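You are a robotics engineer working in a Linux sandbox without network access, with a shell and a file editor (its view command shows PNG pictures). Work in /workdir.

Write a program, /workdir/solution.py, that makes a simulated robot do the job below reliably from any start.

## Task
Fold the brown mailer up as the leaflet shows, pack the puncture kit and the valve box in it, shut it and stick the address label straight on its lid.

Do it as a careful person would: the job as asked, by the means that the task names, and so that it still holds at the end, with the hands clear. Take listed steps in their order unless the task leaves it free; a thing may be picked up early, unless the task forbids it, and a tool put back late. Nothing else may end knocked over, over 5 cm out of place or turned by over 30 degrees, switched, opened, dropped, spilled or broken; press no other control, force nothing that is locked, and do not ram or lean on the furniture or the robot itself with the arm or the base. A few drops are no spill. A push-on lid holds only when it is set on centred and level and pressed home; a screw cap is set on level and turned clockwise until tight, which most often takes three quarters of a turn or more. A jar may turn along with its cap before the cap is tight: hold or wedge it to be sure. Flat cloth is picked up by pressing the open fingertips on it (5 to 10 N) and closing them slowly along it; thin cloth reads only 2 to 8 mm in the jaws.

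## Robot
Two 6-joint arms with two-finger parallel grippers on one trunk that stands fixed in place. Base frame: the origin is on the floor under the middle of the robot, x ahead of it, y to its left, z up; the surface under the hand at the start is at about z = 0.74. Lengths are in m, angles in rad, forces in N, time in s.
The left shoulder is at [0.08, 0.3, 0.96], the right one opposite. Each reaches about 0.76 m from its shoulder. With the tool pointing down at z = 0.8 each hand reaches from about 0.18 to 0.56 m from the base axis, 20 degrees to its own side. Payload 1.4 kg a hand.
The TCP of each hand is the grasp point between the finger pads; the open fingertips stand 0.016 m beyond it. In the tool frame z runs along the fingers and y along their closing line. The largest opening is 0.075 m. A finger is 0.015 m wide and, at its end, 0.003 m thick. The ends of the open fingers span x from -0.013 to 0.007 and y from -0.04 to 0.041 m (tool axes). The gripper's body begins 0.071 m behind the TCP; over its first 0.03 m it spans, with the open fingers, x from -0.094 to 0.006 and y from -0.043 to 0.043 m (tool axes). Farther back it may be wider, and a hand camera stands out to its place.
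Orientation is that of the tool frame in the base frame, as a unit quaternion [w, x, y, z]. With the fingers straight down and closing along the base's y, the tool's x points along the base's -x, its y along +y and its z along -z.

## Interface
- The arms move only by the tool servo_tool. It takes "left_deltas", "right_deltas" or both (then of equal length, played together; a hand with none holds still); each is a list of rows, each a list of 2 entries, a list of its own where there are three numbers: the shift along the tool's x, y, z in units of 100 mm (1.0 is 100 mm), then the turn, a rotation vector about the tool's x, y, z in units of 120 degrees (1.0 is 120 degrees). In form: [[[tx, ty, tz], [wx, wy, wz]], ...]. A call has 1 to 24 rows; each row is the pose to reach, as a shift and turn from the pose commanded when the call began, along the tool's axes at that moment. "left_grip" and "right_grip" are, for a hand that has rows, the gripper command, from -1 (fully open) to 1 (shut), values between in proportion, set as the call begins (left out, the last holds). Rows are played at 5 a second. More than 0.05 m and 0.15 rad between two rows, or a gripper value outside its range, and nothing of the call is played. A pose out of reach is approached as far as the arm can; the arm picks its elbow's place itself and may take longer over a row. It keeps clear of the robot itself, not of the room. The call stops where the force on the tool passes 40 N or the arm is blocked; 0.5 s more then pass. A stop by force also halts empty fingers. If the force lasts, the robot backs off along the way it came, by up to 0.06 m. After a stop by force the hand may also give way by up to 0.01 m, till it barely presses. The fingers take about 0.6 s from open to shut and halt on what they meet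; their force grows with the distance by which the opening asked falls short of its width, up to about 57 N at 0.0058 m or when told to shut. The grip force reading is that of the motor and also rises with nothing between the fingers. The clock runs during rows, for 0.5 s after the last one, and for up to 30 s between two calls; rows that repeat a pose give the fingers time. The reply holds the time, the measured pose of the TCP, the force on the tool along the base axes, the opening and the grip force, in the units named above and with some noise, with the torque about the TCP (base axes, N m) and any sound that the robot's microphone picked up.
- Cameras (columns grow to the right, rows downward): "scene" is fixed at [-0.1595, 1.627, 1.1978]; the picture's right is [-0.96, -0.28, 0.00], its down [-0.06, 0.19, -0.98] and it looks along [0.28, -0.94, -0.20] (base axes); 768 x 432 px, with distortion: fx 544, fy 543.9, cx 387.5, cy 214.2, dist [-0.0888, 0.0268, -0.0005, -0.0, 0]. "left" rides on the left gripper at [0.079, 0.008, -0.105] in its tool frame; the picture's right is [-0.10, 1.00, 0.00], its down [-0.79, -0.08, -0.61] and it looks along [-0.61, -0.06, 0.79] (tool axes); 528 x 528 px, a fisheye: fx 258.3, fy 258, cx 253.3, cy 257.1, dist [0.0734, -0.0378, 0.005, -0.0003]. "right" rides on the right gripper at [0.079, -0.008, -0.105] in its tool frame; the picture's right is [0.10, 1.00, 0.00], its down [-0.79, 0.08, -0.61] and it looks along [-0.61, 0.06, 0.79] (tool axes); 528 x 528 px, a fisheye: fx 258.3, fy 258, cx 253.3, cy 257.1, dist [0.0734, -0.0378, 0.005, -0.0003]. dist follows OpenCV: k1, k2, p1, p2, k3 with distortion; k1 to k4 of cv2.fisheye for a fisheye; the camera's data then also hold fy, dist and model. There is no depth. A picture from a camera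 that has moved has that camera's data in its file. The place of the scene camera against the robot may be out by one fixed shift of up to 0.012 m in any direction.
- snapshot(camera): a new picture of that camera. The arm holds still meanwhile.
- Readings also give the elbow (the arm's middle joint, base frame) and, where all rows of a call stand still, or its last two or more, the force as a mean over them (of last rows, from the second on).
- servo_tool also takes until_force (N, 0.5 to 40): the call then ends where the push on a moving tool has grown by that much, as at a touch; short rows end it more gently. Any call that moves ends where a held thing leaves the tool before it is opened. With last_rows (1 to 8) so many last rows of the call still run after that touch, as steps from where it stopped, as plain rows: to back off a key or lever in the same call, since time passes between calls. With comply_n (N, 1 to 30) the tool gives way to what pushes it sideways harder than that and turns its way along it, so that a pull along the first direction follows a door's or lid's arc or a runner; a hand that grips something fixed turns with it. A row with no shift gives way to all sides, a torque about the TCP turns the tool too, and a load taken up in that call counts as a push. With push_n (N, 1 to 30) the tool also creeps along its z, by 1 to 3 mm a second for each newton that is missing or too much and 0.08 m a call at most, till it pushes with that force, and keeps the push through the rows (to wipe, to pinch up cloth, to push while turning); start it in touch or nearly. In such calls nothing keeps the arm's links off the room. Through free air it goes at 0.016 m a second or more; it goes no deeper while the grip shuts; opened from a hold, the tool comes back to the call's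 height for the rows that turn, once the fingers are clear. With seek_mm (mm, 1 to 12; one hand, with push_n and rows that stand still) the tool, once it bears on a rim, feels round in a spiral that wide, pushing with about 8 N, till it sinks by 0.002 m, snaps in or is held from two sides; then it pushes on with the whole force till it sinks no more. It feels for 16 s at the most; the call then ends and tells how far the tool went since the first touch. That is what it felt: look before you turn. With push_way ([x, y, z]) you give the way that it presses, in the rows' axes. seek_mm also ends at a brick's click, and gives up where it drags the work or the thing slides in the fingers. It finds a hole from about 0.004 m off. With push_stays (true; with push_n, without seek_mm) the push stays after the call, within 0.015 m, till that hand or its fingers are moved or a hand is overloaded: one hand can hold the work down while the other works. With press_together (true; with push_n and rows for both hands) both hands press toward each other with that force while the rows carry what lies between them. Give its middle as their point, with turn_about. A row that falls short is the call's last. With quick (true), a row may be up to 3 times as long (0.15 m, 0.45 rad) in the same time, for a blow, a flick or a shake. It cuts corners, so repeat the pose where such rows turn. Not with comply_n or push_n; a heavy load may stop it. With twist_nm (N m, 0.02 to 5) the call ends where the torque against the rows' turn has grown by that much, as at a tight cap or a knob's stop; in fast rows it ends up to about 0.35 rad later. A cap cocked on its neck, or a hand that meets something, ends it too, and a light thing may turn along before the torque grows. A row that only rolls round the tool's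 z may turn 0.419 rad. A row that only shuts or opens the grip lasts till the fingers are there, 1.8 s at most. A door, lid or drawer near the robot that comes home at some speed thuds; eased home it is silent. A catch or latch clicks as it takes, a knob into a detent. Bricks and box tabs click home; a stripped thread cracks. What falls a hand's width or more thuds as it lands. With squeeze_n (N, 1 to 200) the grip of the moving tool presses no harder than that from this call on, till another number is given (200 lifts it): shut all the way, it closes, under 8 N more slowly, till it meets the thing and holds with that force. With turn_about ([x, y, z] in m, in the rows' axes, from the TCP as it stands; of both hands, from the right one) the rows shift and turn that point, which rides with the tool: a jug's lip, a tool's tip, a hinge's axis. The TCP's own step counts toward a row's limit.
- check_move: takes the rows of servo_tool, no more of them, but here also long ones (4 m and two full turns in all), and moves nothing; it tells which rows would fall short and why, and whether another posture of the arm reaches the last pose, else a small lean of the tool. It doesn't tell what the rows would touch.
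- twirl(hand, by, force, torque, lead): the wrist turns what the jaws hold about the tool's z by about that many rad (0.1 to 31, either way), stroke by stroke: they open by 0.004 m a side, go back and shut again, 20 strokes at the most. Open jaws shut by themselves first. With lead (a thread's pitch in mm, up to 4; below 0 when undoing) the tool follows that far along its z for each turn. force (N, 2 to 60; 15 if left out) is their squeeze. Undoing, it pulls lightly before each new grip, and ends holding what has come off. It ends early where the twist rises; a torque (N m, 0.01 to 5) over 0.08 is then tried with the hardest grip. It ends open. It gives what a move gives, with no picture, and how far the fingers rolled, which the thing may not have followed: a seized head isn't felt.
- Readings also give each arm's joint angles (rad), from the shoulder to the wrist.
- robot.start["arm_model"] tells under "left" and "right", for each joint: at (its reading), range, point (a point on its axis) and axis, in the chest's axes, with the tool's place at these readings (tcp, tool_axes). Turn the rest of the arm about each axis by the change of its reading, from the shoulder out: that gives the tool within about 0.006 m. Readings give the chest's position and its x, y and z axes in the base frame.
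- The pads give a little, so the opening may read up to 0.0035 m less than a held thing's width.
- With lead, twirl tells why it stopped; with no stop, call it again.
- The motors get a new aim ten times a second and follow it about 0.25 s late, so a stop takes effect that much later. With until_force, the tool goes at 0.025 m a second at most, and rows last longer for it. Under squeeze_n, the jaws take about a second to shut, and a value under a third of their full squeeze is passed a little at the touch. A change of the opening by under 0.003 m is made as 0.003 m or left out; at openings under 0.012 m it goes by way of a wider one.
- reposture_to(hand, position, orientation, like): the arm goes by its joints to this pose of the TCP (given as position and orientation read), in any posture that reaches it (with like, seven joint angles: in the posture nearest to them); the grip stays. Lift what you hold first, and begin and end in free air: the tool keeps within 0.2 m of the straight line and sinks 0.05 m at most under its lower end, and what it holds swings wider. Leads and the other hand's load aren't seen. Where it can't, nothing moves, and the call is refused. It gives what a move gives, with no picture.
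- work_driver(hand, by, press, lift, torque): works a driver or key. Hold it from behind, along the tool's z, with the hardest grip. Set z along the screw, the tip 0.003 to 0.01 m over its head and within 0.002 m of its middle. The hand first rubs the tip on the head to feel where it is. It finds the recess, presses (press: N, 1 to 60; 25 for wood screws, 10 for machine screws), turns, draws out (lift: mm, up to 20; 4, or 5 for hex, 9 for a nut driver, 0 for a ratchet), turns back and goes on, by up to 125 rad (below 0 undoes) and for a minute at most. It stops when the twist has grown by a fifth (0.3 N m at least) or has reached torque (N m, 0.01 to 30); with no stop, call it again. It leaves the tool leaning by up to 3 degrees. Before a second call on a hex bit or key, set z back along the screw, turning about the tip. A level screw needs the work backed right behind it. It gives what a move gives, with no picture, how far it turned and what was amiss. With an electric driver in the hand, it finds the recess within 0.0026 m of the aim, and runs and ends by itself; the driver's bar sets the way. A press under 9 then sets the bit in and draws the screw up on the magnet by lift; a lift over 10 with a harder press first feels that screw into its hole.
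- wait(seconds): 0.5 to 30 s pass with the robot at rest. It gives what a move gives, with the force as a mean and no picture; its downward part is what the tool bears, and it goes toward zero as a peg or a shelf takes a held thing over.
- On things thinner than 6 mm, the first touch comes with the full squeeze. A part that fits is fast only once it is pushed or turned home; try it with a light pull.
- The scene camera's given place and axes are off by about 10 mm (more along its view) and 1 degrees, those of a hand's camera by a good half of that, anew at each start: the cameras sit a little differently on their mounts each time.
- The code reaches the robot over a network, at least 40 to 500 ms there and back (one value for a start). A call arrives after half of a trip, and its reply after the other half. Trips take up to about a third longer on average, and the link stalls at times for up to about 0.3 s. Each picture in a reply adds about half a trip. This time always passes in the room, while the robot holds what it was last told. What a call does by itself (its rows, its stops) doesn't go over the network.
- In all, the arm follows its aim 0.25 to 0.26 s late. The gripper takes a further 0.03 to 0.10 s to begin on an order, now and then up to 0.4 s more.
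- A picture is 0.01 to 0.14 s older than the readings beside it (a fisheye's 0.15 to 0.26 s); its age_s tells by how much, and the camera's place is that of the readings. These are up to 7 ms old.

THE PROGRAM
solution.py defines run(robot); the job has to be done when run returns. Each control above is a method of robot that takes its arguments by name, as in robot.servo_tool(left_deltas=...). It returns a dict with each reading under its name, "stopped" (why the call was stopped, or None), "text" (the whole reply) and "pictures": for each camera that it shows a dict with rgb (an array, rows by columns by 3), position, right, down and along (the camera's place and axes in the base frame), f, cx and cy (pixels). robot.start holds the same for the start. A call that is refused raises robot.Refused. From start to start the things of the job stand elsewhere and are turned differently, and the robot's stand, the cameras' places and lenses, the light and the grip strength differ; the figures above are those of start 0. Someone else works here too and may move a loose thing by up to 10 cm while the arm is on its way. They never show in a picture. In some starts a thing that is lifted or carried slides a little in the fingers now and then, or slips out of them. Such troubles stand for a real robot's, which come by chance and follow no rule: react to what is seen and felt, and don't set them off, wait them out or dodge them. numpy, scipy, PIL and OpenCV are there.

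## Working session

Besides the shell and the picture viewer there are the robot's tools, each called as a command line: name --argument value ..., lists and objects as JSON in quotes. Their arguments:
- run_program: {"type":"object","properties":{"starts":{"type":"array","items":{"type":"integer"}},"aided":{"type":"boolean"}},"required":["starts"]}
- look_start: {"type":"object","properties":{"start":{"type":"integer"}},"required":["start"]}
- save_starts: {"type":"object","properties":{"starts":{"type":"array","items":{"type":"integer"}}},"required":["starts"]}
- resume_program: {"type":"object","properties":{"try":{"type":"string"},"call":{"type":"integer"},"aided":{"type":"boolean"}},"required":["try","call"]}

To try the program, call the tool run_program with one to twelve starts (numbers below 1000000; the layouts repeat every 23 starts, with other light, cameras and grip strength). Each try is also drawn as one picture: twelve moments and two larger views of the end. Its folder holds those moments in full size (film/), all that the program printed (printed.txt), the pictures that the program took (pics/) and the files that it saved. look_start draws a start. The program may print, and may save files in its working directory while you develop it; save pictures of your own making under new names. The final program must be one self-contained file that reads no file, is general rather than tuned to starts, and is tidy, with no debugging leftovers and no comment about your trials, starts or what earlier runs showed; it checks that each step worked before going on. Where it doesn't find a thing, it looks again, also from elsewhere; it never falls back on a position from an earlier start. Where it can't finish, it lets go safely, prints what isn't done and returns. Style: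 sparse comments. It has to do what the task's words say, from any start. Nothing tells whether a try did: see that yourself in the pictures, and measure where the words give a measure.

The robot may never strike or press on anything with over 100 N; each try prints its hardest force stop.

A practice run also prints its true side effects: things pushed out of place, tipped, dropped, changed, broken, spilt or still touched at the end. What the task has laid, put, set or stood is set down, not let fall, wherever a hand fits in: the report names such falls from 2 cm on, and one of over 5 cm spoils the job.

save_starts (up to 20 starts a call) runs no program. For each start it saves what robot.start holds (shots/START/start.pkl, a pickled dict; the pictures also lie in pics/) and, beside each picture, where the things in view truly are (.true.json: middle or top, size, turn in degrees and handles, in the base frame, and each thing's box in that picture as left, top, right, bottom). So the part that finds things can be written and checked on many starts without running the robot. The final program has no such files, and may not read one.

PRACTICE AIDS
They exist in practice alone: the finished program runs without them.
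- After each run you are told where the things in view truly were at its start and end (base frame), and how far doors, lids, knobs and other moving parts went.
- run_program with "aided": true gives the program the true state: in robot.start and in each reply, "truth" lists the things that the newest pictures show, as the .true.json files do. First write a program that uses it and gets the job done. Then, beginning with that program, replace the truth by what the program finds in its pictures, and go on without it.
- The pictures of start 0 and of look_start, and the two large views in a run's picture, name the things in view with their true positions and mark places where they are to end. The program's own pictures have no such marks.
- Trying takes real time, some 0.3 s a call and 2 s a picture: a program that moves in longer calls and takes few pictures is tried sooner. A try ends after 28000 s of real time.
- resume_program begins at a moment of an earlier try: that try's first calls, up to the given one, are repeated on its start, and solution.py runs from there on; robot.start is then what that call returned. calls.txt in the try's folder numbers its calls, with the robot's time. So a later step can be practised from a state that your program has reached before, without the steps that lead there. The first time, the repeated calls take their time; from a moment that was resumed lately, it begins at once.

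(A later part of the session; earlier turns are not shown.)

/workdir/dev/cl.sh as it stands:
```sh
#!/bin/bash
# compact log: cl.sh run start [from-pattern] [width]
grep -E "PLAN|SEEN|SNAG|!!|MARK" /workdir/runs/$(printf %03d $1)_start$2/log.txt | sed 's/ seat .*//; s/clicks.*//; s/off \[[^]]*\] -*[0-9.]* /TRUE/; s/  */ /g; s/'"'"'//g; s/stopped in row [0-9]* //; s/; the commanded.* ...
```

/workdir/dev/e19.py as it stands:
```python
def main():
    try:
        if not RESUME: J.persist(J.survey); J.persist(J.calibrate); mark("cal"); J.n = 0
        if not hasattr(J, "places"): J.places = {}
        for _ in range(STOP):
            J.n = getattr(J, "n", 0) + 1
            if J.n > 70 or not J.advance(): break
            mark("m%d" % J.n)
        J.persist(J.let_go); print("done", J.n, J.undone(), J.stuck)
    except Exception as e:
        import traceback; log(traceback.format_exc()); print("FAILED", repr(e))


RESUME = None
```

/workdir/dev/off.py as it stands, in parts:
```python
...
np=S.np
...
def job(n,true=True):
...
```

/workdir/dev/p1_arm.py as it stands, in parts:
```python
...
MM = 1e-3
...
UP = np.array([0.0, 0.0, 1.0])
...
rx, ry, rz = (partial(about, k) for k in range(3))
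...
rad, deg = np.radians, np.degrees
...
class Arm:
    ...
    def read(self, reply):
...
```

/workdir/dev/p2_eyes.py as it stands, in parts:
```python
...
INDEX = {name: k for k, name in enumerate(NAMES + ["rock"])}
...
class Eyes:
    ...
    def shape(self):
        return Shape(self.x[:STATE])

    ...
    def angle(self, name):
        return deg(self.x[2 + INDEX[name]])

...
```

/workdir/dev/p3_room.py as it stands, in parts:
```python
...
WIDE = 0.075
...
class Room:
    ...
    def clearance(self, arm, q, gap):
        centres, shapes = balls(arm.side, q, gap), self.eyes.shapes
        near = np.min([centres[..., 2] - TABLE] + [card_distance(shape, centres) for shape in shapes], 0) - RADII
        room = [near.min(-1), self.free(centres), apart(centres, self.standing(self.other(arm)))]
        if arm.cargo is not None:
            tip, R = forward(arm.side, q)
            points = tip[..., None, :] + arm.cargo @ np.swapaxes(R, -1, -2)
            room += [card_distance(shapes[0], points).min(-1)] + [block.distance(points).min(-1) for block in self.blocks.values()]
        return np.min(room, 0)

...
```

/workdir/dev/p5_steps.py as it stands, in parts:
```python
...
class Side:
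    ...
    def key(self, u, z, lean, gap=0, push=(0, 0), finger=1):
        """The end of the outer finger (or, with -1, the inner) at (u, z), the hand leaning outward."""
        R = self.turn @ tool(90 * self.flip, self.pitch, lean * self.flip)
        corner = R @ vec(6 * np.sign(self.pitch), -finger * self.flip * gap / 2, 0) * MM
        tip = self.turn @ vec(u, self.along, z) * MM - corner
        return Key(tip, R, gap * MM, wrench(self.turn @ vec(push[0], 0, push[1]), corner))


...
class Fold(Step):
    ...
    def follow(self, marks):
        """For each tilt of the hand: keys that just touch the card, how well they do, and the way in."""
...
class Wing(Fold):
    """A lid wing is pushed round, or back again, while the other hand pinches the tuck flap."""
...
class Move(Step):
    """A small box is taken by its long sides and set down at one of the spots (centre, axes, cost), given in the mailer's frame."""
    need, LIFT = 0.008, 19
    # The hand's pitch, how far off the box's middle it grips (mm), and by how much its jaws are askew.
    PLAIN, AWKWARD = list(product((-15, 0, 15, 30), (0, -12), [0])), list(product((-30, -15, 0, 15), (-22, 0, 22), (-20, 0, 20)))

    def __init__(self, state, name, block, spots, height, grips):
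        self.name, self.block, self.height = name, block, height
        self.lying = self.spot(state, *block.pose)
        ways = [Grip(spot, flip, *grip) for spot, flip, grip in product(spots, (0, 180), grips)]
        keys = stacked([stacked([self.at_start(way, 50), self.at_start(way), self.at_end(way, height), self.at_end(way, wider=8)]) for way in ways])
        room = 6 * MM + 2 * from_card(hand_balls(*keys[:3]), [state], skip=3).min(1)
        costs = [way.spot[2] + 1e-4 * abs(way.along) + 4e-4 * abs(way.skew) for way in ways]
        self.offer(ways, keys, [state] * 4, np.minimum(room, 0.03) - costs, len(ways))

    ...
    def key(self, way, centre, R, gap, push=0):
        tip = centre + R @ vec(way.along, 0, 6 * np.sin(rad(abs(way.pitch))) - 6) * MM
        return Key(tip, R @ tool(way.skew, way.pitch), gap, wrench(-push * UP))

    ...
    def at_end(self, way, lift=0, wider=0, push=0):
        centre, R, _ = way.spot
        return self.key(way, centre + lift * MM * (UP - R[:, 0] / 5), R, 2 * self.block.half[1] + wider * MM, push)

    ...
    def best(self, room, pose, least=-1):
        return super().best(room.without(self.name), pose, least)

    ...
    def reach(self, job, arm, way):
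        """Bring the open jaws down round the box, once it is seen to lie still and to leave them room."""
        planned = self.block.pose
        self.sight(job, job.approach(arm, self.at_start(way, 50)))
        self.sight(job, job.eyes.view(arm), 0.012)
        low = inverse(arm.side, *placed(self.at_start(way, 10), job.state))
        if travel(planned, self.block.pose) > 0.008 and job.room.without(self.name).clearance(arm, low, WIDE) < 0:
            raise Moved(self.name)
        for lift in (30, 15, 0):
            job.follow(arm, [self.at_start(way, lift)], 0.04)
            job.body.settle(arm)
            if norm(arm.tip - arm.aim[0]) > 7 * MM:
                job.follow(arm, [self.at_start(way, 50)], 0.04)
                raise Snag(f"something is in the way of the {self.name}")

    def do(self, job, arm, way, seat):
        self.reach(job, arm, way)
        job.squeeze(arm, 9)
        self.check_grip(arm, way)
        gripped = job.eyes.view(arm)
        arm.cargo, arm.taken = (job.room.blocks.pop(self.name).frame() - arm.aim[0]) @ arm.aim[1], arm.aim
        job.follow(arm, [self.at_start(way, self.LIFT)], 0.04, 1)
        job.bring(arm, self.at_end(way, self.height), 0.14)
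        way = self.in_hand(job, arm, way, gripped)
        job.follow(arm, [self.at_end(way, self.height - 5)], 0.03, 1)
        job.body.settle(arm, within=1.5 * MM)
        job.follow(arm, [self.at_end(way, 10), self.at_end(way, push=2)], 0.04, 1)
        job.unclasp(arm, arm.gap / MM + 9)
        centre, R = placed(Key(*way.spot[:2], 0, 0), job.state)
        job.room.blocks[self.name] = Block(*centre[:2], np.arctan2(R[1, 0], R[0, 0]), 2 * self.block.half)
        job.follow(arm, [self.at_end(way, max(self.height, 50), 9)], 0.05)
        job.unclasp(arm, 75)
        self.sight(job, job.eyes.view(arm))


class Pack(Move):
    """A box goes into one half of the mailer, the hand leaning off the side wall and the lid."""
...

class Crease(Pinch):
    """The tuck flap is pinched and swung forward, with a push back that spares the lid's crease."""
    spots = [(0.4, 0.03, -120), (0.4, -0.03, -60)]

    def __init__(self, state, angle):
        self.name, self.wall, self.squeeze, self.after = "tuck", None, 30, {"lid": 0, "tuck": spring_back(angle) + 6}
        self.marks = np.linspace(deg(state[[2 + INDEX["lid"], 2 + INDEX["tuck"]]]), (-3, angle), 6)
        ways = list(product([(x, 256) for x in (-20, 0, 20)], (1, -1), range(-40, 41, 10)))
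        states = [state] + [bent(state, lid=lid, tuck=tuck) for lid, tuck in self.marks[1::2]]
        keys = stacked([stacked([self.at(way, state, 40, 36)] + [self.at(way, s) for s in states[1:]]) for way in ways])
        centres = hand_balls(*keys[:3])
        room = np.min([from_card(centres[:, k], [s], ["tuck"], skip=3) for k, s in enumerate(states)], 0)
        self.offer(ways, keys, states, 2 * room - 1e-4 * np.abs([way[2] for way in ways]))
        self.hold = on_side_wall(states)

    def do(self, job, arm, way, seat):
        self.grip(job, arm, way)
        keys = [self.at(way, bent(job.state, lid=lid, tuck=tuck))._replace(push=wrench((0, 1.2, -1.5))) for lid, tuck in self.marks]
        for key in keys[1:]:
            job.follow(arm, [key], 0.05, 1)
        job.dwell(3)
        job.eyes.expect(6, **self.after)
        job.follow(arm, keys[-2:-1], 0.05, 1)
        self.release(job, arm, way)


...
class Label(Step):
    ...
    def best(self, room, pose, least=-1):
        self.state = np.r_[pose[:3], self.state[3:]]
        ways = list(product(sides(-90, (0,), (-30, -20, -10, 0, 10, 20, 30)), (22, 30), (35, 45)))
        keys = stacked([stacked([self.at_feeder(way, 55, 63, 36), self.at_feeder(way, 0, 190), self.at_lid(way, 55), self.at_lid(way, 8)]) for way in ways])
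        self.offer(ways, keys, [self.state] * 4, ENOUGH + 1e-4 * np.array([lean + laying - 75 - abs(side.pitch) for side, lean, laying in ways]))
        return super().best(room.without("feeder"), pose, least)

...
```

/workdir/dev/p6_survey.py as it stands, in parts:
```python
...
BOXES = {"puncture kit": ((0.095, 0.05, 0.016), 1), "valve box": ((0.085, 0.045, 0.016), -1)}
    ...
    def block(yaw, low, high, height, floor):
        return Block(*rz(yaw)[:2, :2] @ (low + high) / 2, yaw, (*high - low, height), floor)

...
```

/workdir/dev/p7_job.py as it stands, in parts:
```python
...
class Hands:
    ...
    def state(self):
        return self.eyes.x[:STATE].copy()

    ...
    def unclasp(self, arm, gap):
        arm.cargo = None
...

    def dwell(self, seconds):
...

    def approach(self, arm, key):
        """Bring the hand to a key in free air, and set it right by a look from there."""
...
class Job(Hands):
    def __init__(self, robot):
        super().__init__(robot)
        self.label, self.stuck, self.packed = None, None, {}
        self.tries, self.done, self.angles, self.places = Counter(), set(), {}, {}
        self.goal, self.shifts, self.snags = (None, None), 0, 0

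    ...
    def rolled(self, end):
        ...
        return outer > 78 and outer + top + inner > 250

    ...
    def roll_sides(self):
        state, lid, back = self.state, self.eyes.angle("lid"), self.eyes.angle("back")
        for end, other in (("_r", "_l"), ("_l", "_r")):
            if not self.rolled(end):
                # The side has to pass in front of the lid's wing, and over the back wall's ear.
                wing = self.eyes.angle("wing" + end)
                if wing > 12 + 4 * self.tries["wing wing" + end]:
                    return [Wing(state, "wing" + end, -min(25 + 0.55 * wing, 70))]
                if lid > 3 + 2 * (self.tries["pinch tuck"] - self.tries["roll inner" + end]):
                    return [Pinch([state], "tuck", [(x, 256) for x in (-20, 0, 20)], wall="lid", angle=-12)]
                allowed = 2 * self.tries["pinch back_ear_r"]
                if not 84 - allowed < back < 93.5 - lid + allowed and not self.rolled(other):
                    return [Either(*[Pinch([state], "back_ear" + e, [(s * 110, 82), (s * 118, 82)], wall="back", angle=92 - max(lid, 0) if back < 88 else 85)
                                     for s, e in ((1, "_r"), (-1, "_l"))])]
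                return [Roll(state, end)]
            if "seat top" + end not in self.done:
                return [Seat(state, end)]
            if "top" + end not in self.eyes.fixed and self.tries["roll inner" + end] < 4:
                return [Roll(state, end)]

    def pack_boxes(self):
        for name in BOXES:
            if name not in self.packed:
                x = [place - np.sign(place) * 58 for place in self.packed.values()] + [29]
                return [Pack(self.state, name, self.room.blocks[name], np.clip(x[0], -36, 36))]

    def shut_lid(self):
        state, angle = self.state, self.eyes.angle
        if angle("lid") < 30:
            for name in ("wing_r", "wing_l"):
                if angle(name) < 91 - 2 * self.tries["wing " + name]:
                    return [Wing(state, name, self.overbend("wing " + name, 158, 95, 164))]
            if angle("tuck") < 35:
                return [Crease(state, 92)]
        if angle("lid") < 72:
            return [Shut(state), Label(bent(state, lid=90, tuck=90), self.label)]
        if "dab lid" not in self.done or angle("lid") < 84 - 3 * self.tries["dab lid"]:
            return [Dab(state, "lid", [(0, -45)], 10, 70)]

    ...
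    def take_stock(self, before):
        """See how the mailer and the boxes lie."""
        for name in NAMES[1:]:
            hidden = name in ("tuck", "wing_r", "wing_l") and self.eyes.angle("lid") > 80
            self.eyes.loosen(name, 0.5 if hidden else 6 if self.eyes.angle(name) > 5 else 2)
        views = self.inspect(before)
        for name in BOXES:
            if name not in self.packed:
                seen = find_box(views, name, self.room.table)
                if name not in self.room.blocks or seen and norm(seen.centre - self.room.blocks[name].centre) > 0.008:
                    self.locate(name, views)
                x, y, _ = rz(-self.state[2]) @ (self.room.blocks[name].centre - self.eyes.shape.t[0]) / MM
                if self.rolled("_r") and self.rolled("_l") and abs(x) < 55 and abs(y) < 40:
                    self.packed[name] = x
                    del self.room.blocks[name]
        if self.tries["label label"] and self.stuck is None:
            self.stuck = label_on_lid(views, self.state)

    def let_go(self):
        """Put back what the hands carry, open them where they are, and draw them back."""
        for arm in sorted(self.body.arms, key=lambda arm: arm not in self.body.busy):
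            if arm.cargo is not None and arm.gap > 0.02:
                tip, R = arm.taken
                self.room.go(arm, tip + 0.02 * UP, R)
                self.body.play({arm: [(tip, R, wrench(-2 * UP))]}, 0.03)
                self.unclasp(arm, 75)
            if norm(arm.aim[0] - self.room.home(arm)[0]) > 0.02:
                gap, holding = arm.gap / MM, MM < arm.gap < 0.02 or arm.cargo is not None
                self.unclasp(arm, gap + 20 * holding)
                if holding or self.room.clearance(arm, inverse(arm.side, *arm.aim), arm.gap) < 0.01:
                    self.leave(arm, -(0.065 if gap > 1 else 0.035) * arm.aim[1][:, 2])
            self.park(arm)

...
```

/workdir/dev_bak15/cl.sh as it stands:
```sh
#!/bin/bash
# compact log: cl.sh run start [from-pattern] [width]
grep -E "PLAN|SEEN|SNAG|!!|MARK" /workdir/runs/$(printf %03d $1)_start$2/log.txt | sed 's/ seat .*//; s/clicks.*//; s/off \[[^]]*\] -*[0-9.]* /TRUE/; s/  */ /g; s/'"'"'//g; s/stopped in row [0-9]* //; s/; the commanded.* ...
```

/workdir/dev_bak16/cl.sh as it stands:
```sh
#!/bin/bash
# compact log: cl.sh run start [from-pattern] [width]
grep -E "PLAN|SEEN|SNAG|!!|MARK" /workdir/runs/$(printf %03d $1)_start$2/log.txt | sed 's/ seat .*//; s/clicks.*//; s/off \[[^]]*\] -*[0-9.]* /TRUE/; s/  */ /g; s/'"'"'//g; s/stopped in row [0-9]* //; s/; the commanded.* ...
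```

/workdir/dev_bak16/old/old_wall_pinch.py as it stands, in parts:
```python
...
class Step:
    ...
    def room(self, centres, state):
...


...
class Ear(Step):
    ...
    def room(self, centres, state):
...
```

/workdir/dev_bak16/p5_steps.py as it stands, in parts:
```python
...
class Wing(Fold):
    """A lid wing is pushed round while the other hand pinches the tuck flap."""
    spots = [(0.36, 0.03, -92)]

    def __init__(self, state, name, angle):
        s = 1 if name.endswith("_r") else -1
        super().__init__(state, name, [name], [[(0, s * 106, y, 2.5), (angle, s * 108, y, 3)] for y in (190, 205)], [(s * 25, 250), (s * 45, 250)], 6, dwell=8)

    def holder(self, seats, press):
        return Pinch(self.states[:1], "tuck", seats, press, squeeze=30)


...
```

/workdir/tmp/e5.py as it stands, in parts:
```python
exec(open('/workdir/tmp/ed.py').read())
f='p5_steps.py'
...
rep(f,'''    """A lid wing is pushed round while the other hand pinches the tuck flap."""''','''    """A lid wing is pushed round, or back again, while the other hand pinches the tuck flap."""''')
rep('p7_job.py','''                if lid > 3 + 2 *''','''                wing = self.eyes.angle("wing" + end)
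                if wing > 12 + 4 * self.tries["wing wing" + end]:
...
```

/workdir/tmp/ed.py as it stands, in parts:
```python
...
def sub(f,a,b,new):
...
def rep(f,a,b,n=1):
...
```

```bash
cd /workdir/dev; sed -n '/^def finger_skin/,/^class Seat/p' p5_steps.py
```

```text
def finger_skin():
    """Points on a finger, from the end of its gripping face; y runs toward its back."""
    up = np.arange(0, 57, 2.0)
    back, thick = np.interp(up, (0, 22, 36, 56), (5, 16, 27, 56)), np.interp(up, (0, 16, 32, 56), (3, 5.5, 10, 20))
    return np.vstack([np.c_[x, y, -up] for x, share in ((6 + 0 * up, 1), (3 - back / 2, 1), (-back, 0.6)) for y in (0 * up, share * thick)]) * MM


SKIN = finger_skin()
# How far each ball of the hand may be off when the fingertip is right.
SWAY = 0.02 * norm(hand_balls(np.zeros(3), np.eye(3), 0.0))


def spring_back(angle):
    return 0.6 * (angle - 12)


def strain(ease):
    return np.exp(-np.maximum(ease, -0.05) / 0.006)


def easiest_paths(ease, turning):
    """For each tilt at the middle key: the cost of the easiest run of tilts through all keys, and that run."""
    cost, middle = strain(ease), ease.shape[1] // 2
    total, runs = cost[:, middle].copy(), [np.arange(len(ease))]
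    for columns in (range(middle), range(ease.shape[1] - 1, middle, -1)):
        so_far, came = 0, []
        for k in columns:
            options = so_far + cost[:, k] + (turning[k].T if k < middle else turning[k - 1])
            came.append(options.argmin(1))
            so_far = options.min(1)
        total += so_far
        runs.reverse()
        for step in came[::-1]:
            runs.append(step[runs[-1]])
    return total, np.transpose(runs)


class Fold(Step):
    """A fingertip pushes a panel round its crease from behind. A route lists (angle, x, y, force), with places on the flat blank."""

    def __init__(self, state, name, touched, routes, seats, press, gap=0.0, dwell=6):
        self.name, self.touched, self.gap, self.dwell, self.angle = name, touched, gap, dwell, routes[0][-1][0]
        self.angles, self.sense = np.linspace(deg(state[2 + INDEX[name]]), self.angle, 8), np.sign(self.angle)
        self.states = [self.bent(state, angle) for angle in self.angles]
        usable = np.abs(TILTS[:, 2, 1]) > (0.3 if gap else -1)
        turns, self.tilts = TURNS[usable][:, usable], TILTS[usable]
        self.turning = np.where(turns < rad(37), 0.08 * turns, 1e6)
        i, j = np.nonzero(self.turning < 1)
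        self.pairs = np.cumsum(self.turning < 1).reshape(turns.shape) - 1
        self.quarters = Rotation.from_rotvec(Rotation.from_matrix(self.tilts[j] @ np.swapaxes(self.tilts[i], 1, 2)).as_rotvec() / 4).as_matrix()
        # Till it yields again, a crease that has been bent before takes less force.
        share = np.minimum((np.abs(self.angles - self.angles[0]) + 16) / (0.54 * abs(self.angles[0]) + 16), 1)
        marks = [[np.interp(self.angles, *np.transpose(sorted(route))[[0, k]]) for k in (1, 2, 3)] for route in routes]
        self.routes = [self.follow(np.c_[x, y, share * force]) for x, y, force in marks]
        self.hold, self.after = self.holder(seats, press), {name: max(spring_back(self.angle) + 5, self.angles[0]) * (self.sense > 0)}

    def holder(self, seats, press):
        return Press(self.states, seats, press)

    def bent(self, state, angle):
        return bent(state, **{self.name: angle})

    def extremes(self, state):
        """The shapes between which the mailer may be when it is meant to be in the state."""
        return [state]

    def leading(self, state, lead):
        return 1 + lead

    def touch(self, shape, point, normal):
        """Where the pushing finger's end is when it bears on the card at or beside the point, and by how much it leads the rest."""
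        R = self.tilts
        lower = -np.sign(R[:, 2, 1] + 1e-9)[:, None] * R[..., 1]
        skin = SKIN[:, :1] * R[:, None, :, 0] + SKIN[:, 1:2] * lower[:, None] + SKIN[:, 2:] * R[:, None, :, 2]
        if not self.gap:
            skin = np.concatenate([skin, skin - 2 * SKIN[:, 1:2] * lower[:, None]], 1)
        upper = np.resize(SKIN[:, 2], skin.shape[1]) < -0.02
        end, lead, some = np.tile(point, (len(R), 1)), np.zeros(len(R)), np.arange(len(R))
        for share in (0.8, 0.8, 0.8, 1):
            depth = np.full(skin[some].shape[:2], -0.03)
            for k in map(INDEX.get, self.touched):
                local = (end[some, None] + skin[some] - shape.t[k]) @ shape.R[k]
                depth = np.maximum(depth, np.where(beyond_outline(k, local[..., :2]) < 0, self.sense * local[..., 2] + CARD / 2 * MM, -1))
            sunk = np.maximum(depth.max(1), -6 * MM)
            end[some] -= sunk[:, None] * normal
            lead[some] = depth[:, ~upper].max(1) - depth[:, upper].max(1)
            lack = np.maximum(TABLE - end[some, 2] - skin[some, :, 2].min(1), 0)
            end[some] += (share * lack / R[some, 2, 2])[:, None] * R[some, :, 2]
            some = some[lack > 0]
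        return end, lower, lead

    def follow(self, marks):
        """For each tilt of the hand: keys that just touch the card, how well they do, and the way in."""
        R, keys, merit, gap = self.tilts, [], [], np.full(len(self.tilts), self.gap)
        for state, (x, y, force) in zip(self.states, marks):
            shape = local_shape(state)
            k = min(map(INDEX.get, self.touched), key=lambda k: beyond_outline(k, vec(x, y) * MM))
            point, normal = shape.at(NAMES[k], x, y), self.sense * shape.R[k][:, 2]
            end, lower, lead = self.touch(shape, point, normal)
            tip = end - self.gap / 2 * lower - TABLE * UP
            slant = np.minimum(R[..., 2] @ normal, 0)
            push = force * (1 + slant ** 2)[:, None] * unit(normal - slant[:, None] * R[..., 2])
            keys.append(Key(tip, R, gap, np.stack([push, np.cross(self.gap / 2 * lower, push)], 1)))
            centres = hand_balls(tip, R, gap)
            body = card_distance(shape, centres[:, FINGERS:] + TABLE * UP) - RADII[FINGERS:centres.shape[1]]
            overlap = -beyond_outline(k, ((end - shape.t[k]) @ shape.R[k])[:, :2])
            merit.append(np.min([8 * MM + 2 * from_card(centres, self.extremes(state), self.touched, skip=3), 4 * MM + 2 * body.min(1),
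                                 0.1 * (slant + 0.95), 8 * MM + 3 * overlap,
                                 0.05 + (end - point) @ normal, self.leading(state, lead)], 0))
            if len(keys) == 1:
                away = tip - 0.012 * (R[..., 2] + normal)
                away[:, 2] = np.maximum(away[:, 2], np.minimum(tip[:, 2] + 8 * MM, 0.025))
        sweeps = np.array([np.min([self.sweep(keys[k:k + 2], merit[k:k + 2], state) for state in self.extremes(np.mean(self.states[k:k + 2], 0))], 0)
                           for k in range(len(keys) - 1)])
        return Key(*(np.swapaxes(a, 0, 1) for a in stacked(keys))), np.transpose(merit), away, sweeps

    def sweep(self, keys, merit, state):
        """For each pair of tilts at two keys: the room that the hand has on its way from one to the other."""
        room, shape = np.full(self.turning.shape, 0.05), local_shape(state)
        i, j = np.nonzero((self.turning < 1) & (merit[0][:, None] > 0) & (merit[1] > 0))
        a, b = (hand_balls(*key[:3]) + TABLE * UP for key in keys)
        radii = RADII[:a.shape[1]] + SWAY
        near = [card_distance(shape, centres, self.touched) - radii for centres in (a, b)]
        pair, ball = np.nonzero((near[0][i] + near[1][j] < 1.1 * norm(a[i] - b[j]) + 0.01) & (norm(a[i] - b[j]) > 0.025))
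        i, j = i[pair], j[pair]
        lever = a[i, ball] - TABLE * UP - keys[0].tip[i]
        for t in (0.25, 0.5, 0.75):
            lever = apply(self.quarters[self.pairs[i, j]], lever)
            centres = (1 - t) * keys[0].tip[i] + t * keys[1].tip[j] + TABLE * UP + lever
            np.minimum.at(room, (i, j), 8 * MM + 2 * (card_distance(shape, centres, self.touched) - radii[ball]))
        return room

    def candidates(self, room, arm, pose):
        found, columns = [], np.arange(len(self.states))
        for keys, merit, away, sweeps in self.routes:
            ease, centres = self.ease(room, arm, keys, pose)
            ease = np.minimum(ease, merit)
            outside = ease_at(room, arm, slack(pick(keys, (slice(None), 0)))._replace(tip=away), pose)[0]
            ease[:, 0] = np.minimum(ease[:, 0], outside + 8 * MM)
            cost, runs = easiest_paths(np.minimum(ease, 0.03), self.turning + strain(sweeps))
            for run in runs[np.argsort(cost)[:8]]:
                least = min(ease[run, columns].min(), sweeps[columns[:-1], run[:-1], run[1:]].min())
                found.append((min(least, ENOUGH) + 0.2 * least - 5e-4 * self.turning[run[1:], run[:-1]].sum() / 0.08,
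                              arm, (pick(keys, (run, columns)), away[run[0]]), centres[run, columns]))
        return found

    def do(self, job, arm, way, seat):
        keys = [pick(way[0], k) for k in range(len(self.states))]
        outside = slack(keys[0])._replace(tip=way[1])
        low = self.gap and keys[0].tip[2] < 0.02
        job.approach(arm, outside)
        if low:
            job.follow(arm, [outside._replace(tip=np.r_[outside.tip[:2], keys[0].tip[2]], push=wrench(-UP))], 0.02)
        job.follow(arm, [keys[0]._replace(push=keys[0].push / 2 - wrench(2 * UP * low))], 0.02)
        job.bear(arm, keys[1:] + keys[-1:])
        job.dwell(self.dwell)
        job.eyes.expect(12, **self.after)
        job.follow(arm, [slack(key) for key, angle in zip(keys, self.angles) if self.sense * (angle - self.after[self.name]) > -25][::-1], 0.08)
        job.leave(arm, -0.04 * arm.aim[1][:, 2])


class Front(Fold):
    spots = Prise.spots

    def __init__(self, state, angle):
        routes = [[(0, x, -108, 4), (60, x, -106, 4.5), (angle, x, -103, 5)] for x in (-35, 35)]
        super().__init__(state, "front", with_parts("front"), routes, list(product((-45, -20, 0, 20, 45), (10, 35))), 24, 0.03, 4)

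    def leading(self, state, lead):
        """While the wall is low, the finger has to point in under it."""
        return 0.05 * self.tilts[:, 1, 2] + (state[2 + INDEX["front"]] + state[-1] > rad(50))


class Tilt(Fold):
    """With the back wall held down, the base is swung up: that opens the way to get behind the wall."""
    spots, leading = Prise.spots, Front.leading

    def __init__(self, state, angle):
        routes = [[(0, x, -108, 1.5), (22, x, -99, 1.5), (45, x, -93, 1.5), (angle, x, -92, 1.5)] for x in (-35, 35)]
        super().__init__(state, "back", with_parts("front"), routes, list(product((-50, -25, 0, 25, 50), (88, 98))), 20, 0.03, 4)
        self.after["rock"] = self.after["back"]

    def bent(self, state, angle):
        return bent(state, back=angle, rock=angle)


class Flatten(Step):
    """A mailer that has come to rest on its back wall is tipped back onto its base."""
    name, after, need = "rock", {"rock": 0}, 0.008

    def __init__(self, state):
        states = [bent(state, rock=share * deg(state[-1])) for share in (1, 1, 0.5, 0)]
        ways = list(product(product((-50, 0, 50), (0, 25)), TILTS[TILTS[:, 2, 2] < -0.8]))
        shapes = list(map(local_shape, states))
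        keys = stacked([stacked([stylus((shape.at("base", *point, off) - TABLE * UP) / MM, R) for shape, off in zip(shapes, (18, 2, 2, 3))])
                        for point, R in ways])
        centres = hand_balls(*keys[:3])
        room = np.min([from_card(centres[:, k], [s], skip=3) for k, s in enumerate(states)], 0)
        self.offer([pick(keys, k) for k in range(len(ways))], keys, states, 2 * room, 200)

    def do(self, job, arm, way, seat):
        job.approach(arm, pick(way, 0))
        job.follow(arm, [pick(way, k) for k in (1, 2, 3)], 0.03)
        job.leave(arm)


class Back(Fold):
    need, spots = 0.009, Prise.spots

    def __init__(self, state, angle):
        routes = [[(30, s * 90, 168, 1.5), (60, s * 80, 160, 1.5), (95, s * 45, 155, 1.7), (122, s * 15, 124, 3.5), (140, s * 5, 94, 7), (angle, s * 5, 92, 9)]
                  for s in (-1, 1)]
        super().__init__(state, "back", ["back", "lid", "wing_l", "wing_r"], routes, list(product((-125, -112, 112, 125), (-30, -12))), 17, dwell=20)
        # So far over, the ears bear on the side walls and bend back.
        self.after.update(back_ear_l=-25, back_ear_r=-25)


class Ear(Fold):
    """An ear is pushed low down and with the very fingertip, or its wall would bend instead."""
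    need = 0.014

    def __init__(self, state, name, angle):
        self.wall = NAMES[PARENT[INDEX[name]]]
        x, y = 123 * (1 if name.endswith("_r") else -1), 75 * (1 if self.wall == "back" else -1)
        route = [(0, x, y, 1), (80, x, 1.05 * y, 1.3), (angle, x, y, 1.5)]
        super().__init__(state, name, [name], [route], list(product((-45, -20, 0, 20, 45), (-30, 0, 25))), 12, dwell=3)
        self.after[self.wall] = deg(self.states[-1][2 + INDEX[self.wall]])

    def bent(self, state, angle):
        return bent(state, **{self.name: angle, self.wall: deg(state[2 + INDEX[self.wall]]) - 6 * np.sin(rad(min(angle, 90)))})

    def extremes(self, state):
        """At first the push may take the wall along, till it stands upright."""
        ear, wall = (deg(state[2 + INDEX[name]]) for name in (self.name, self.wall))
        return [state] + [bent(state, **{self.wall: min(wall + 14, 91)})] * int(ear < 100 and wall < 89)

    def leading(self, state, lead):
        return np.maximum(0.012 + 2 * lead, 0.009 + 0.2 * lead) + 0.04 * np.sin(state[2 + INDEX[self.name]]) ** 4


class Wing(Fold):
    """A lid wing is pushed round, or back again, while the other hand pinches the tuck flap."""
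    spots = [(0.36, 0.03, -92)]

    def __init__(self, state, name, angle):
        s = 1 if name.endswith("_r") else -1
        super().__init__(state, name, [name], [[(0, s * 106, y, 2.5), (angle, s * 108, y, 3)] for y in (190, 205)], [(s * 25, 250), (s * 45, 250)], 6, dwell=8)

    def holder(self, seats, press):
        return Pinch(self.states[:1], "tuck", seats, press, squeeze=30)


class Roll(Step):
    """The side is swung up by its end; with the jaws astride it, the inner wall is turned down and pinched home."""
    # Outer, top and inner crease angles; the hand's lean; the jaws' gap; the force.
    RISE = ((5, 6, 5, 42, 0, 1), (14, 16, 10, 42, 0, 2), (30, 23, 11, 42, 10, 2), (50, 21, 9, 42, 30, 2), (70, 18, 7, 42, 50, 2),
            (90, 18, 7, 42, 66, 3), (92, 36, 13, 38, 68, 4))
    OVER = ((91, 61, 13, 24, 66, 4), (90, 80, 23, 14, 58, 4), (90, 91, 42, 7, 47, 4), (90, 92, 58, 2, 35, 4), (90, 92, 70, 0, 26, 3))
    spots = [(0.42, 0.04, -90), (0.42, 0.16, -90), (0.38, 0.275, -68), (0.47, 0.18, -60)]

    def __init__(self, state, end):
        self.name, parts = "inner" + end, [name + end for name in ("outer", "top", "inner")]
        self.rest = [deg(state[2 + INDEX[part]]) for part in parts]
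        self.flat, self.sprung, marks = self.rest[0] < 9, sum(self.rest) > 120, np.array(self.RISE + self.OVER)
        if not self.flat and not self.sprung:
            # A side that has been bent before curls over sooner.
            marks[:, 1] = np.maximum(marks[:, 1], min(sum(self.rest[1:]) + 14, 61))
            marks = marks[marks[:, 0] > min(self.rest[0], 85)]
        self.marks = marks[marks[:, :3].sum(1) > (250 if sum(self.rest) > 250 else 200 if self.sprung else sum(self.rest) + 5)]
        self.first = (*self.rest, *(np.interp(sum(self.rest), marks[:, :3].sum(1), marks[:, k]) for k in (3, 4)), 0)
        ways, some = sides(0 if end == "_r" else 180, (-15, -5, 5), range(-30, 41, 10)), self.marks[::-2]
        keys = stacked([stacked(self.under(way)[1:2] + [self.at(way, *mark) for mark in some]) for way in ways])
        room = 8 * MM + 2 * from_card(hand_balls(*keys[:3]), [state], parts + ["front_ear" + end, "back_ear" + end], skip=6).min(-1)
        states = [bent(state, front=90, **dict(zip(parts, mark))) for mark in (self.rest, *some)]
        self.offer(ways, keys, states, np.minimum(room, ENOUGH) - 1e-4 * np.abs([way.pitch for way in ways]))
        self.hold, self.after = handle([state] + states, 12), dict.fromkeys(parts, 88)

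    def under(self, way):
        if self.flat:
            return [way.key(216, 14, 38), way.key(210, 3, 38), way.key(187, 3, 38)]
        if sum(self.rest) > 250:
            return [way.key(78, z, 0, 30, finger=0) for z in (75, 60, 30)]
        if self.sprung:
            # The outer finger stands the wall up again.
            points = [vec(83.2, CARD / 2) + 42 * polar(angle) + np.interp(angle, (30, 60), (9, 2)) * polar(angle - 90)
                      for angle in np.linspace(self.rest[0], 92, 4)]
            return [way.key(*point, 30, 70) for point in [points[0] + vec(4, 0) + off * polar(60) for off in (35, 0)] + points]
        return [self.at(way, *self.first, off=off) for off in (14, 8, 0)]

    def at(self, way, outer, top, inner, lean, gap, force, off=0):
        """The inner finger behind the side's end: the edge bears on the finger till the fingertip bears on the card."""
        slopes = np.cumsum((outer, top, inner))
        edge = vec(83.2, CARD / 2) + polar(slopes) @ (55.1, 6.8, 53.5) + CARD / 2 * polar(slopes[-1] - 90)
        slope = max(slopes[-1], 99 - lean)
        overlap = np.interp(slopes[-1], (30, 80, 141, 193, 230), (13, 17, 17, 12, 10))
        point = edge - overlap * polar(slope) + (off + np.interp(slope, (100, 230), (2.5, 0))) * polar(slope - 90)
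        return way.key(*point, lean, gap, force * polar(slope + 90), -1)

    def do(self, job, arm, way, seat):
        holder, clicks = job.room.other(arm), job.body.clicks
        job.done.discard("seat top" + self.name[-2:])
        job.approach(arm, self.under(way)[0])
        job.follow(arm, self.under(way)[1:2], 0.02)
        held = partial(self.hold.at, seat, self.hold.stood(job.state, self.hold.angle))
        job.follow(holder, [held(lift=34 * self.flat)], 0.04, 1)
        job.follow(arm, self.under(way)[2:], 0.02)
        job.follow(holder, [held(), held(press=12)], 0.03, 1)
        for mark in self.marks:
            job.follow(arm, [self.at(way, *mark)], 0.05)
            if norm(arm.tip - arm.aim[0]) > 0.014 + (0.014 if mark[0] < 91 and mark[1] < 62 else 0.003) * (job.tries[self.title] - 1):
                job.body.play({arm: [arm.pose]}, 0.04)
                raise Snag("the side won't roll")
        job.follow(arm, [way.key(75, 11, 0, 28, finger=0)], 0.02)
        for force, u in ((18, 77), (30, 79)):
            job.squeeze(arm, force)
            job.follow(arm, [way.key(u, 14, 0, 10, finger=0)], 0.02, 1, rest=3)
        # A light pinch that slips down the wall draws the tabs into their slots.
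        gap = arm.gap / MM + 0.6
        for attempt in range(4):
            if job.body.clicks > clicks:
                break
            if attempt:
                job.unclasp(arm, 14)
                job.follow(arm, [way.key(79, 24, 0, 14, finger=0)], 0.03)
            job.unclasp(arm, gap)
            squeeze = arm.squeeze
            for z, force in ((14, 4), (10, 9), (12, 0)):
                job.follow(arm, [way.key(79, z, 0, gap, (0, -force), finger=0)], 0.02)
            gap += 0.3 if squeeze > 10 else -0.3
        job.unclasp(arm, 28)
        job.leave(arm, 60 * MM * UP)


class Seat(Step):
```

```bash
cd /workdir/dev; cat /workdir/tmp/ed.py; cat > /workdir/tmp/c1.py <<'EOF'
exec(open('/workdir/tmp/ed.py').read())
rep('p5_steps.py', '''    """A lid wing is pushed round, or back again, while the other hand pinches the tuck flap."""''', '''    """A lid wing is pushed round while the other hand pinches the tuck flap."""''')
rep('p5_steps.py', '''class Roll(Step):''', '''class Unbend(Wing):
    """A wing that has been bent too early is pushed flat again."""

    def __init__(self, state, name):
        super().__init__(state, name, -min(25 + 0.55 * deg(state[2 + INDEX[name]]), 70))


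class Roll(Step):''')
rep('p7_job.py', '''                wing = self.eyes.angle("wing" + end)
                if wing > 12 + 4 * self.tries["wing wing" + end]:
                    return [Wing(state, "wing" + end, -min(25 + 0.55 * wing, 70))]
''', '''                if self.eyes.angle("wing" + end) > 12 + 4 * self.tries["unbend wing" + end]:
                    return [Unbend(state, "wing" + end)]
''')
rep('p7_job.py', '''            if arm.cargo is not None and arm.gap > 0.02:
                tip, R = arm.taken''', '''            if arm.cargo is not None:
                self.dwell(1.5)
            if arm.cargo is not None and arm.gap > 0.035:
                tip, R = arm.taken''')
rep('p7_job.py', '''        self.label, self.stuck, self.packed = None, None, {}''', '''        self.label, self.stuck, self.packed, self.not_set_down = None, None, {}, set()''')
rep('p5_steps.py', '''    need, LIFT = 0.008, 19
''', '''    need, LIFT, OVER = 0.008, 19, 50
''')
rep('p5_steps.py', '''[self.at_start(way, 50), self.at_start(way), self.at_end(way, height)''', '''[self.at_start(way, self.OVER), self.at_start(way), self.at_end(way, height)''')
rep('p5_steps.py', '''job.approach(arm, self.at_start(way, 50)))''', '''job.approach(arm, self.at_start(way, self.OVER)))''')
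rep('p5_steps.py', '''                job.follow(arm, [self.at_start(way, 50)], 0.04)''', '''                job.follow(arm, [self.at_start(way, self.OVER)], 0.04)''')
rep('p5_steps.py', '''        job.follow(arm, [self.at_start(way, self.LIFT)], 0.04, 1)
''', '''        job.not_set_down.add(self.name)
        job.follow(arm, [self.at_start(way, self.LIFT)], 0.04, 1)
''')
rep('p5_steps.py', '''        job.unclasp(arm, arm.gap / MM + 9)
        centre, R = placed''', '''        job.unclasp(arm, arm.gap / MM + 9)
        job.not_set_down.remove(self.name)
        centre, R = placed''')
rep('p5_steps.py', '''class Crease(Pinch):''', '''class Repack(Pack):
    """A box that has fallen into the mailer is lifted again and set down properly."""
    need, LIFT, OVER = 0, 80, 80

    def at_start(self, way, lift=0):
        centre, R, _ = self.lying
        R = ry(rad(-10 * np.sign(centre[0]))) @ R @ rz(rad(way.flip))
        return self.key(way, centre + (lift + 3) * MM * UP, R, WIDE if lift >= self.OVER else 2 * self.block.half[1] + 10 * MM)


class Crease(Pinch):''')
EOF
python3 /workdir/tmp/c1.py; grep -n "def ry\|def rx\|def rz" p1_arm.py; sed -n '/^def lack_of_room/,/^class Floor/p' p4_plan.py; cat off.py | head -50; cat /workdir/tmp/t40.py
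```

```text
import os; os.chdir('/workdir/dev')
def sub(f,a,b,new):
    s=open(f).read(); assert s.count(a)==1,(f,a,s.count(a)); i=s.index(a); j=s.index(b,i) if b else len(s)
    open(f,'w').write(s[:i]+new+s[j:])
def rep(f,a,b,n=1):
    s=open(f).read(); assert s.count(a)==n,(f,a,s.count(a)); open(f,'w').write(s.replace(a,b))
def lack_of_room(steps, room, pose, enough=np.inf):
    """By how much the tightest of the steps falls short; the reckoning ends once that passes enough."""
    lack = -np.inf if room.shunned is None else 0.01 - travel(room.shunned, pose[:3]) / 6
    for step in steps:
        if lack < enough:
            lack = max(lack, step.need - step.best(room, pose, step.need - enough).score)
    return lack


class Floor:
# offline helpers: load solution as module with a fake robot
import pickle,sys,os,json,glob,time,types
os.chdir('/workdir/tmp')
S=types.ModuleType('S'); sys.modules['S']=S
exec(compile(open('/workdir/solution.py').read(),'solution.py','exec'),S.__dict__)
np=S.np
S.log=print
def truth(n):
    T={}
    for f in glob.glob(f'/workdir/shots/{n}/**/*.true.json',recursive=True):
        d=json.load(open(f))
        for t in (d if isinstance(d,list) else d['things']): T[t['name']]=t
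    return T
def job(n,true=True):
    r=types.SimpleNamespace(start=pickle.load(open(f'/workdir/shots/{n}/start.pkl','rb')))
    J=S.Job(r); T=truth(n)
    if true:
        t=T['address label']; T['label feeder']=dict(centre=np.array(t['centre'])+S.rz(np.radians(t['yaw']))@[0,0.026,0],yaw=t['yaw'])
        t=T['brown mailer']; J.eyes.moved(0.003,1,(t['centre'][0],t['centre'][1],np.radians(t['yaw'])))
        for name,key,size in (("feeder","label feeder",(0.125,0.125,0.08)),("kit","puncture kit",(0.095,0.05,0.016)),("valves","valve box",(0.085,0.045,0.016))):
            if key in T: J.room.blocks[name]=S.Block(*T[key]['centre'][:2],np.radians(T[key]['yaw']),size)
    return J,T
def why(J,arm,keys,st):
    q=S.inverse(arm.side,*S.placed(keys,st)); c=S.balls(arm.side,q,keys.gap)
    out={'lee':round(float(S.leeway(q).min()),2)}
    for n,d in [('shelf',S.SHELF.distance(c)-0.012),('table',np.where(np.arange(c.shape[-2])>=S.FINGERS,c[...,2]-S.TABLE,1))]+[(n,b.distance(c)) for n,b in J.room.blocks.items()]:
        d=d-S.RADII; i=np.unravel_index(d.argmin(),d.shape); 
        if d.min()<0.03: out[n]=(round(d.min()*1e3),tuple(map(int,i)))
    return out
def ckpt(run,name):
    import io
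    class U(pickle.Unpickler):
        def find_class(s,m,n): return getattr(S,n) if hasattr(S,n) and not m.startswith('numpy') else super().find_class(m,n)
    c,J,T,l=U(open(glob.glob(f'/workdir/runs/{run:03d}_*/{name}.pkl')[0],'rb')).load()
    S.J,S.B,S.E=J,J.body,J.eyes; S.TRUTH.update(T)
    return J
def load(f):
    class U(pickle.Unpickler):
        def find_class(s,m,n): return getattr(S,n) if hasattr(S,n) and not m.startswith('numpy') else super().find_class(m,n)
    return U(open(f,'rb')).load()
def wake(v):
    v.rgb=v.rgb.astype(np.float32)
    if not hasattr(v,'clear'): v.clear=np.ones((528,528),np.uint8); v.blot(v.arms[0],v.arms[1]+0.0005)
    return v
def survey(n):
    views,J,T=load(glob.glob(f'/workdir/runs/*_start{n}/survey.pkl')[-1])
    S.J,S.B,S.E=J,J.body,J.eyes; S.TRUTH.clear(); S.TRUTH.update(T)
    return [wake(v) for v in views],J,T
exec(open('/workdir/dev/off.py').read())
S.log=lambda*a:None
np.set_printoptions(precision=0,suppress=True,linewidth=200)
for f in ('084_start29/m16','084_start29/m17','084_start48/m26','084_start38/m28'):
    J=load(f'/workdir/runs/{f}.pkl')[1]; S.J,S.B,S.E=J,J.body,J.eyes
    step=J.next_steps()[0]; plan=step.best(J.room,J.state); print(f,step.title,plan.score,S.describe(plan))
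    if hasattr(step,'first'):
        print(step.rest,step.first); print(step.marks); print([step.at(plan.way,*m).tip[[0,2]]*1e3 for m in step.marks])
```

```bash
cd /workdir/dev; ./cl.sh 85 71 | tail -22; grep -n "MARK m2[0-2]" ../runs/085_start71/log.txt; sed -n '/^def find_box/,/^def /p' p6_survey.py
```

```text
m8@233 Ear back_ear_l 20.8 l =>  0.97 [452.9 55.2 -60.2] {back: 90, back_ear_l: 89} TRUE{} 
m9@263 aside puncture kit 3 =>  0.97 [450.3 54.8 -60.2] {front_ear_r: 96} TRUE{front_ear_r: (96, 94)} 
m10@292 aside valve box 2 =>  0.89 [451. 55.4 -60.2] {lid: 2} TRUE{} 
m11@326 Carry 26.8  =>  0.99 [401.4 173.3 -89.8] {} TRUE{} 
m12@344 Ear back_ear_r 18.2 r =>  0.95 [401.1 173.4 -89.5] {back: 87, front_ear_r: 93, back_ear_r: 87} TRUE{top_r: (-2, 1)} 
m13@377 Carry 30.0  =>  0.97 [492.5 192.6 -67.5] {} TRUE{top_r: (-2, 1)} 
m14@395 Roll inner_r 16.1 r | !! (right hand): the held thing left the tool | !! None [heard: click, click] =>  0.94 [487.8 193.4 -67.2] {front: 89, back: 90, front_ear_r: 90, outer_r: 90, top_r: 90, inner_r: 90} TRUE{li
m15@458 Seat top_r 24.1 l =>  0.95 [487.9 193.1 -67.1] {} TRUE{top_r: (90, 93), inner_r: (90, 86)} 
m16@471 Carry 30.0  =>  0.93 [415.7 158.8 -90.1] {} TRUE{top_r: (90, 93), inner_r: (90, 87)} 
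m17@490 Roll inner_l 21.6 l | !! None [heard: click, click] =>  0.97 [416.7 159.9 -90.4] {outer_l: 90, top_l: 90, inner_l: 90} TRUE{top_r: (90, 93), inner_r: (90, 87), top_l: (90, 81), inner_l: (90, 98)} 
m18@540 Seat top_l 26.3 l =>  0.90 [417.3 159.3 -90.7] {} TRUE{top_r: (90, 93), inner_r: (90, 87)} 
m19@554 Pack puncture kit 2 =>  0.96 [418.6 159.5 -90.5] {} TRUE{top_r: (90, 93), inner_r: (90, 87)} 
m20@584 Pack valve box 1 | !! (left hand): the held thing left the tool |SNAG Snag (left hand): the held thing left the tool =>  0.89 [419. 159.9 -90.8] {} TRUE{top_r: (90, 93), inner_r: (90, 87)} 
m21@613 Wing wing_r 24.0 r =>  0.97 [419.4 160.2 -90.1] {wing_r: 99} TRUE{top_r: (90, 93), inner_r: (90, 87)} 
m22@649 Carry 30.0  =>  0.93 [373.6 54.5 -89.1] {} TRUE{top_r: (90, 93), inner_r: (90, 87)} 
m23@669 Wing wing_l 24.9 l =>  0.95 [373. 54.6 -88.3] {wing_l: 98} TRUE{top_r: (90, 93), inner_r: (90, 87)} 
m24@701 Crease tuck 15.3 r =>  0.99 [373.4 54.8 -88.5] {lid: 2, tuck: 49, wing_l: 100} TRUE{top_r: (90, 93), inner_r: (90, 87)} 
m25@735 Shut lid 19.2 l =>  0.90 [374.6 57.3 -88.4] {lid: 83, tuck: 91} TRUE{lid: (83, 89), top_r: (90, 93), inner_r: (90, 87), wing_l: (100, 97)} 
m26@772 Dab lid 25.3 l =>  0.92 [373.1 56.3 -87.9] {lid: 87} TRUE{lid: (87, 90), top_r: (90, 93), inner_r: (90, 87), wing_l: (100, 97)} 
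m27@787 Label label 22.2 r =>  0.94 [372.4 55.8 -88.3] {lid: 84} TRUE{lid: (84, 91), top_r: (90, 93), inner_r: (90, 87), wing_l: (100, 97)} 
m28@821 Dab label 21.8 l =>  0.93 [371.9 55.3 -88.4] {lid: 87} TRUE{lid: (87, 91), top_r: (90, 93), inner_r: (90, 87), wing_l: (100, 97)} 
m29@845
1003:MARK m20 584
1051:MARK m21 613
1107:MARK m22 649
def find_box(views, name, table):
    """The box from the view that shows it best; glare may leave no more of its colour than an outline."""
    size, best = BOXES[name][0], (0, None)
    for view in views:
        colour = box_colour(view, name)
        pixels = np.argwhere(colour > 0.12)[:, ::-1]
        points = view.on_level(pixels, TABLE + size[2] / 2)
        keep = view.inside(pixels) & (table.distance(points) < 0.02)
        pixels, points, mask = pixels[keep], points[keep], np.zeros(colour.shape, np.uint8)
        mask[pixels[:, 1], pixels[:, 0]] = 1
        parts = cv2.connectedComponents(cv2.dilate(mask, np.ones((5, 5))))[1][pixels[:, 1], pixels[:, 0]]
        for part in np.flatnonzero(np.bincount(parts) > 40):
            centre, sides, angle = cv2.minAreaRect(np.float32(points[parts == part, :2]))
            if 0.7 * size[0] < max(sides) < 1.7 * size[0] and 0.6 * size[1] < min(sides) < 2 * size[1]:
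                block = Block(*centre, rad(angle + 90 * (sides[1] > sides[0])), size)
                share = block.trace(view, colour, 0.05, (10, 6, 4, 3))
                merit = (share - 0.57) / norm(block.centre - view.p) ** 2
                if merit > best[0]:
                    best = merit, block
    log("  box", name, best[0])  # DEV
    return best[1]


def find_label(views, table):
```

```bash
cd /workdir/dev; cat > /workdir/tmp/c2.py <<'EOF'
exec(open('/workdir/tmp/ed.py').read())
sub('p7_job.py', '    def pack_boxes(self):', '    def shut_lid(self):', '''    def pack_boxes(self):
        for name in [name for name in BOXES if name not in self.packed]:
            block = self.room.blocks[name]
            x, y, _ = rz(-self.state[2]) @ (block.centre - self.eyes.shape.t[0]) / MM
            free = np.clip(next((taken - np.sign(taken) * 58 for taken in self.packed.values()), 29), -36, 36)
            if abs(x) > 55 or abs(y) > 40:
                return [Pack(self.state, name, block, free)]
            if name in self.not_set_down and self.tries["repack " + name] < 3:
                step = Repack(self.state, name, block, free)
                if step.best(self.room, self.state).score > 0:
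                    return [step]
            self.packed[name] = x
            del self.room.blocks[name]

''')
rep('p7_job.py', '''                x, y, _ = rz(-self.state[2]) @ (self.room.blocks[name].centre - self.eyes.shape.t[0]) / MM
                if self.rolled("_r") and self.rolled("_l") and abs(x) < 55 and abs(y) < 40:
                    self.packed[name] = x
                    del self.room.blocks[name]
''', '')
rep('e19.py', '''        if not hasattr(J, "places"): J.places = {}
''', '''        if not hasattr(J, "not_set_down"): J.not_set_down = set()
''')
EOF
python3 /workdir/tmp/c2.py; grep -n "^r[xyz]\|rz *=\|def r[xyz]\|rx, " p1_arm.py; sed -n 1003,1051p ../runs/085_start71/log.txt | cut -c1-220
```

```text
65:rx, ry, rz = (partial(about, k) for k in range(3))
MARK m20 584
PLAN Pack valve box 17.8 left (0, 30, 0, 0) seat 
   route [0, 1] cost 0.54 tight [ 79.8 115.3] 
585 r [351.2 -16.9 209.3] e [-149.5  127.8  -20.7] F [-1.  2.  0.] g 40.3/0 w[15.7  8.6 70. ] 
586 r [ 500.3 -143.4  229.8] e [-0.4  1.2 -0.2] F [1. 2. 0.] g 40.3/0  
   route [0, 1] cost 0.34 tight [115.2  39.2] 
587 l [-291.    57.5   58.5] e [-0.8  0.9  3.5] F [-1.  1.  1.] g 75.1/0  
588 l [-290.    56.7   55.1] e [0.2 0.2 0.1] F [ 0. -2.  1.] g 75.1/0  
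589 snap left 
  fit 1.00 [0] off [-5.4  5.5] 1.5 {'inner_r': (90, 87)}
590 l [-289.9   56.8   55.1] e [0.3 0.3 0.1] F [ 1. -1.  0.] g 75.1/0  
  box valve box 13.21365285776479
  sight valve box [ 0.4 -0.7 -0.2]
591 snap left 
  box valve box 13.223416496756464
  sight valve box [-0.  0. -0.]
592 l [-289.4   57.9   35.4] e [0.1 0.9 0.4] F [-0. -1.  1.] g 75.1/0  
593 l [-288.7   57.8   20.8] e [0.8 0.8 0.8] F [-0. -0.  1.] g 75.1/0  
594 l [-288.5   57.4    5.4] e [1.  0.4 0.4] F [-1.  0.  2.] g 75.1/0  
595 l [-288.9   58.3    4.5] e [ 0.6  1.3 -0.5] F [-1. -0.  2.] g 44.1/11  box=(484, 440, 748, 16, 0)
596 snap left 
597 l [-288.6   58.1   21.7] e [ 0.9  1.1 -2.3] F [-1. -2. -1.] g 44.1/12  box=(483, 440, 765, 16, 0)
   route [0, 48, 1] cost 0.42 tight [22.  26.1] 
598 l [-38.1  -8.2  92.6] e [-3.5  1.8  0.6] F [0. 0. 0.] g 26.4/0  mailer=(424, 155, 741, -92, 0) box=(413, 185, 751, 2, 180)
   !! stopped in row 15 (left hand): the held thing left the tool; the commanded pose is now the measured one ['stopped in row 15 (left hand): the held thing left the tool; the commanded pose is now the measured one']
SNAG Snag stopped in row 15 (left hand): the held thing left the tool; the commanded pose is now the measured one
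   route [0, 21, 1] cost 0.42 tight [25.1 23. ] 
599 l [-289.8   58.    26.1] e [-0.3  1.1  1.1] F [-0. -2.  1.] g 0.0/3  
600 l [-287.3   51.5    3.1] e [ 2.2 -5.5 -1.9] F [ 0. -1.  6.] g 0.0/3  
601 l [-259.4   59.2    6.1] e [30.1  2.2  1.1] F [ 7. -2. 10.] g 73.9/0 w[ 0.6 -5.5 -2.3] 
602 l [-259.3   59.1    6.1] e [30.3  2.2  1.1] F [ 9. -1. 10.] g 73.9/0 w[ 0.6 -5.6 -2.3] 
603 l [-279.9   28.    61.1] e [-0.3  2.  -0.2] F [-1.  3. -0.] g 74.8/0  
   route [0, 1] cost 0.32 tight [ 59.3 115.3] 
604 l [-180.1 -148.4  230.2] e [-0.8  1.6  0.2] F [-0. -1. -2.] g 74.8/0  
   route [0, 1] cost 0.25 tight [116.9  55.2] 
607 l [-149.9   42.1  208.5] e [-0.7 -0.8 -0.3] F [ 2. -2. -1.] g 74.8/0  
608 snap left 
   route [0, 1] cost 0.25 tight [ 55.2 115.3] 
609 l [-179.2 -149.9  230.2] e [0.1 0.1 0.2] F [-2.  1.  1.] g 74.8/0  
   route [0, 1] cost 0.51 tight [115.1  90.3] 
610 r [330.3 -16.4 230.4] e [246.1  15.3 -17.4] F [ 1.  0. -0.] g 40.3/0 w[-23.9 -13.  -67.3] 
611 r [ 83.6 -30.7 248.7] e [-0.7  1.   1. ] F [ 0. -0.  0.] g 40.3/0  
612 snap right 
  amiss set() 0.8935779816513761
613 snap scene 
  SEEN 0.89 [419.  159.9 -90.8] {} off [-5.   4.9] 1.2 {'top_r': (90, 93), 'inner_r': (90, 87)} clicks 4
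  box valve box 2.294850574227933
  box valve box 2.294850574227933
MARK m21 613
```

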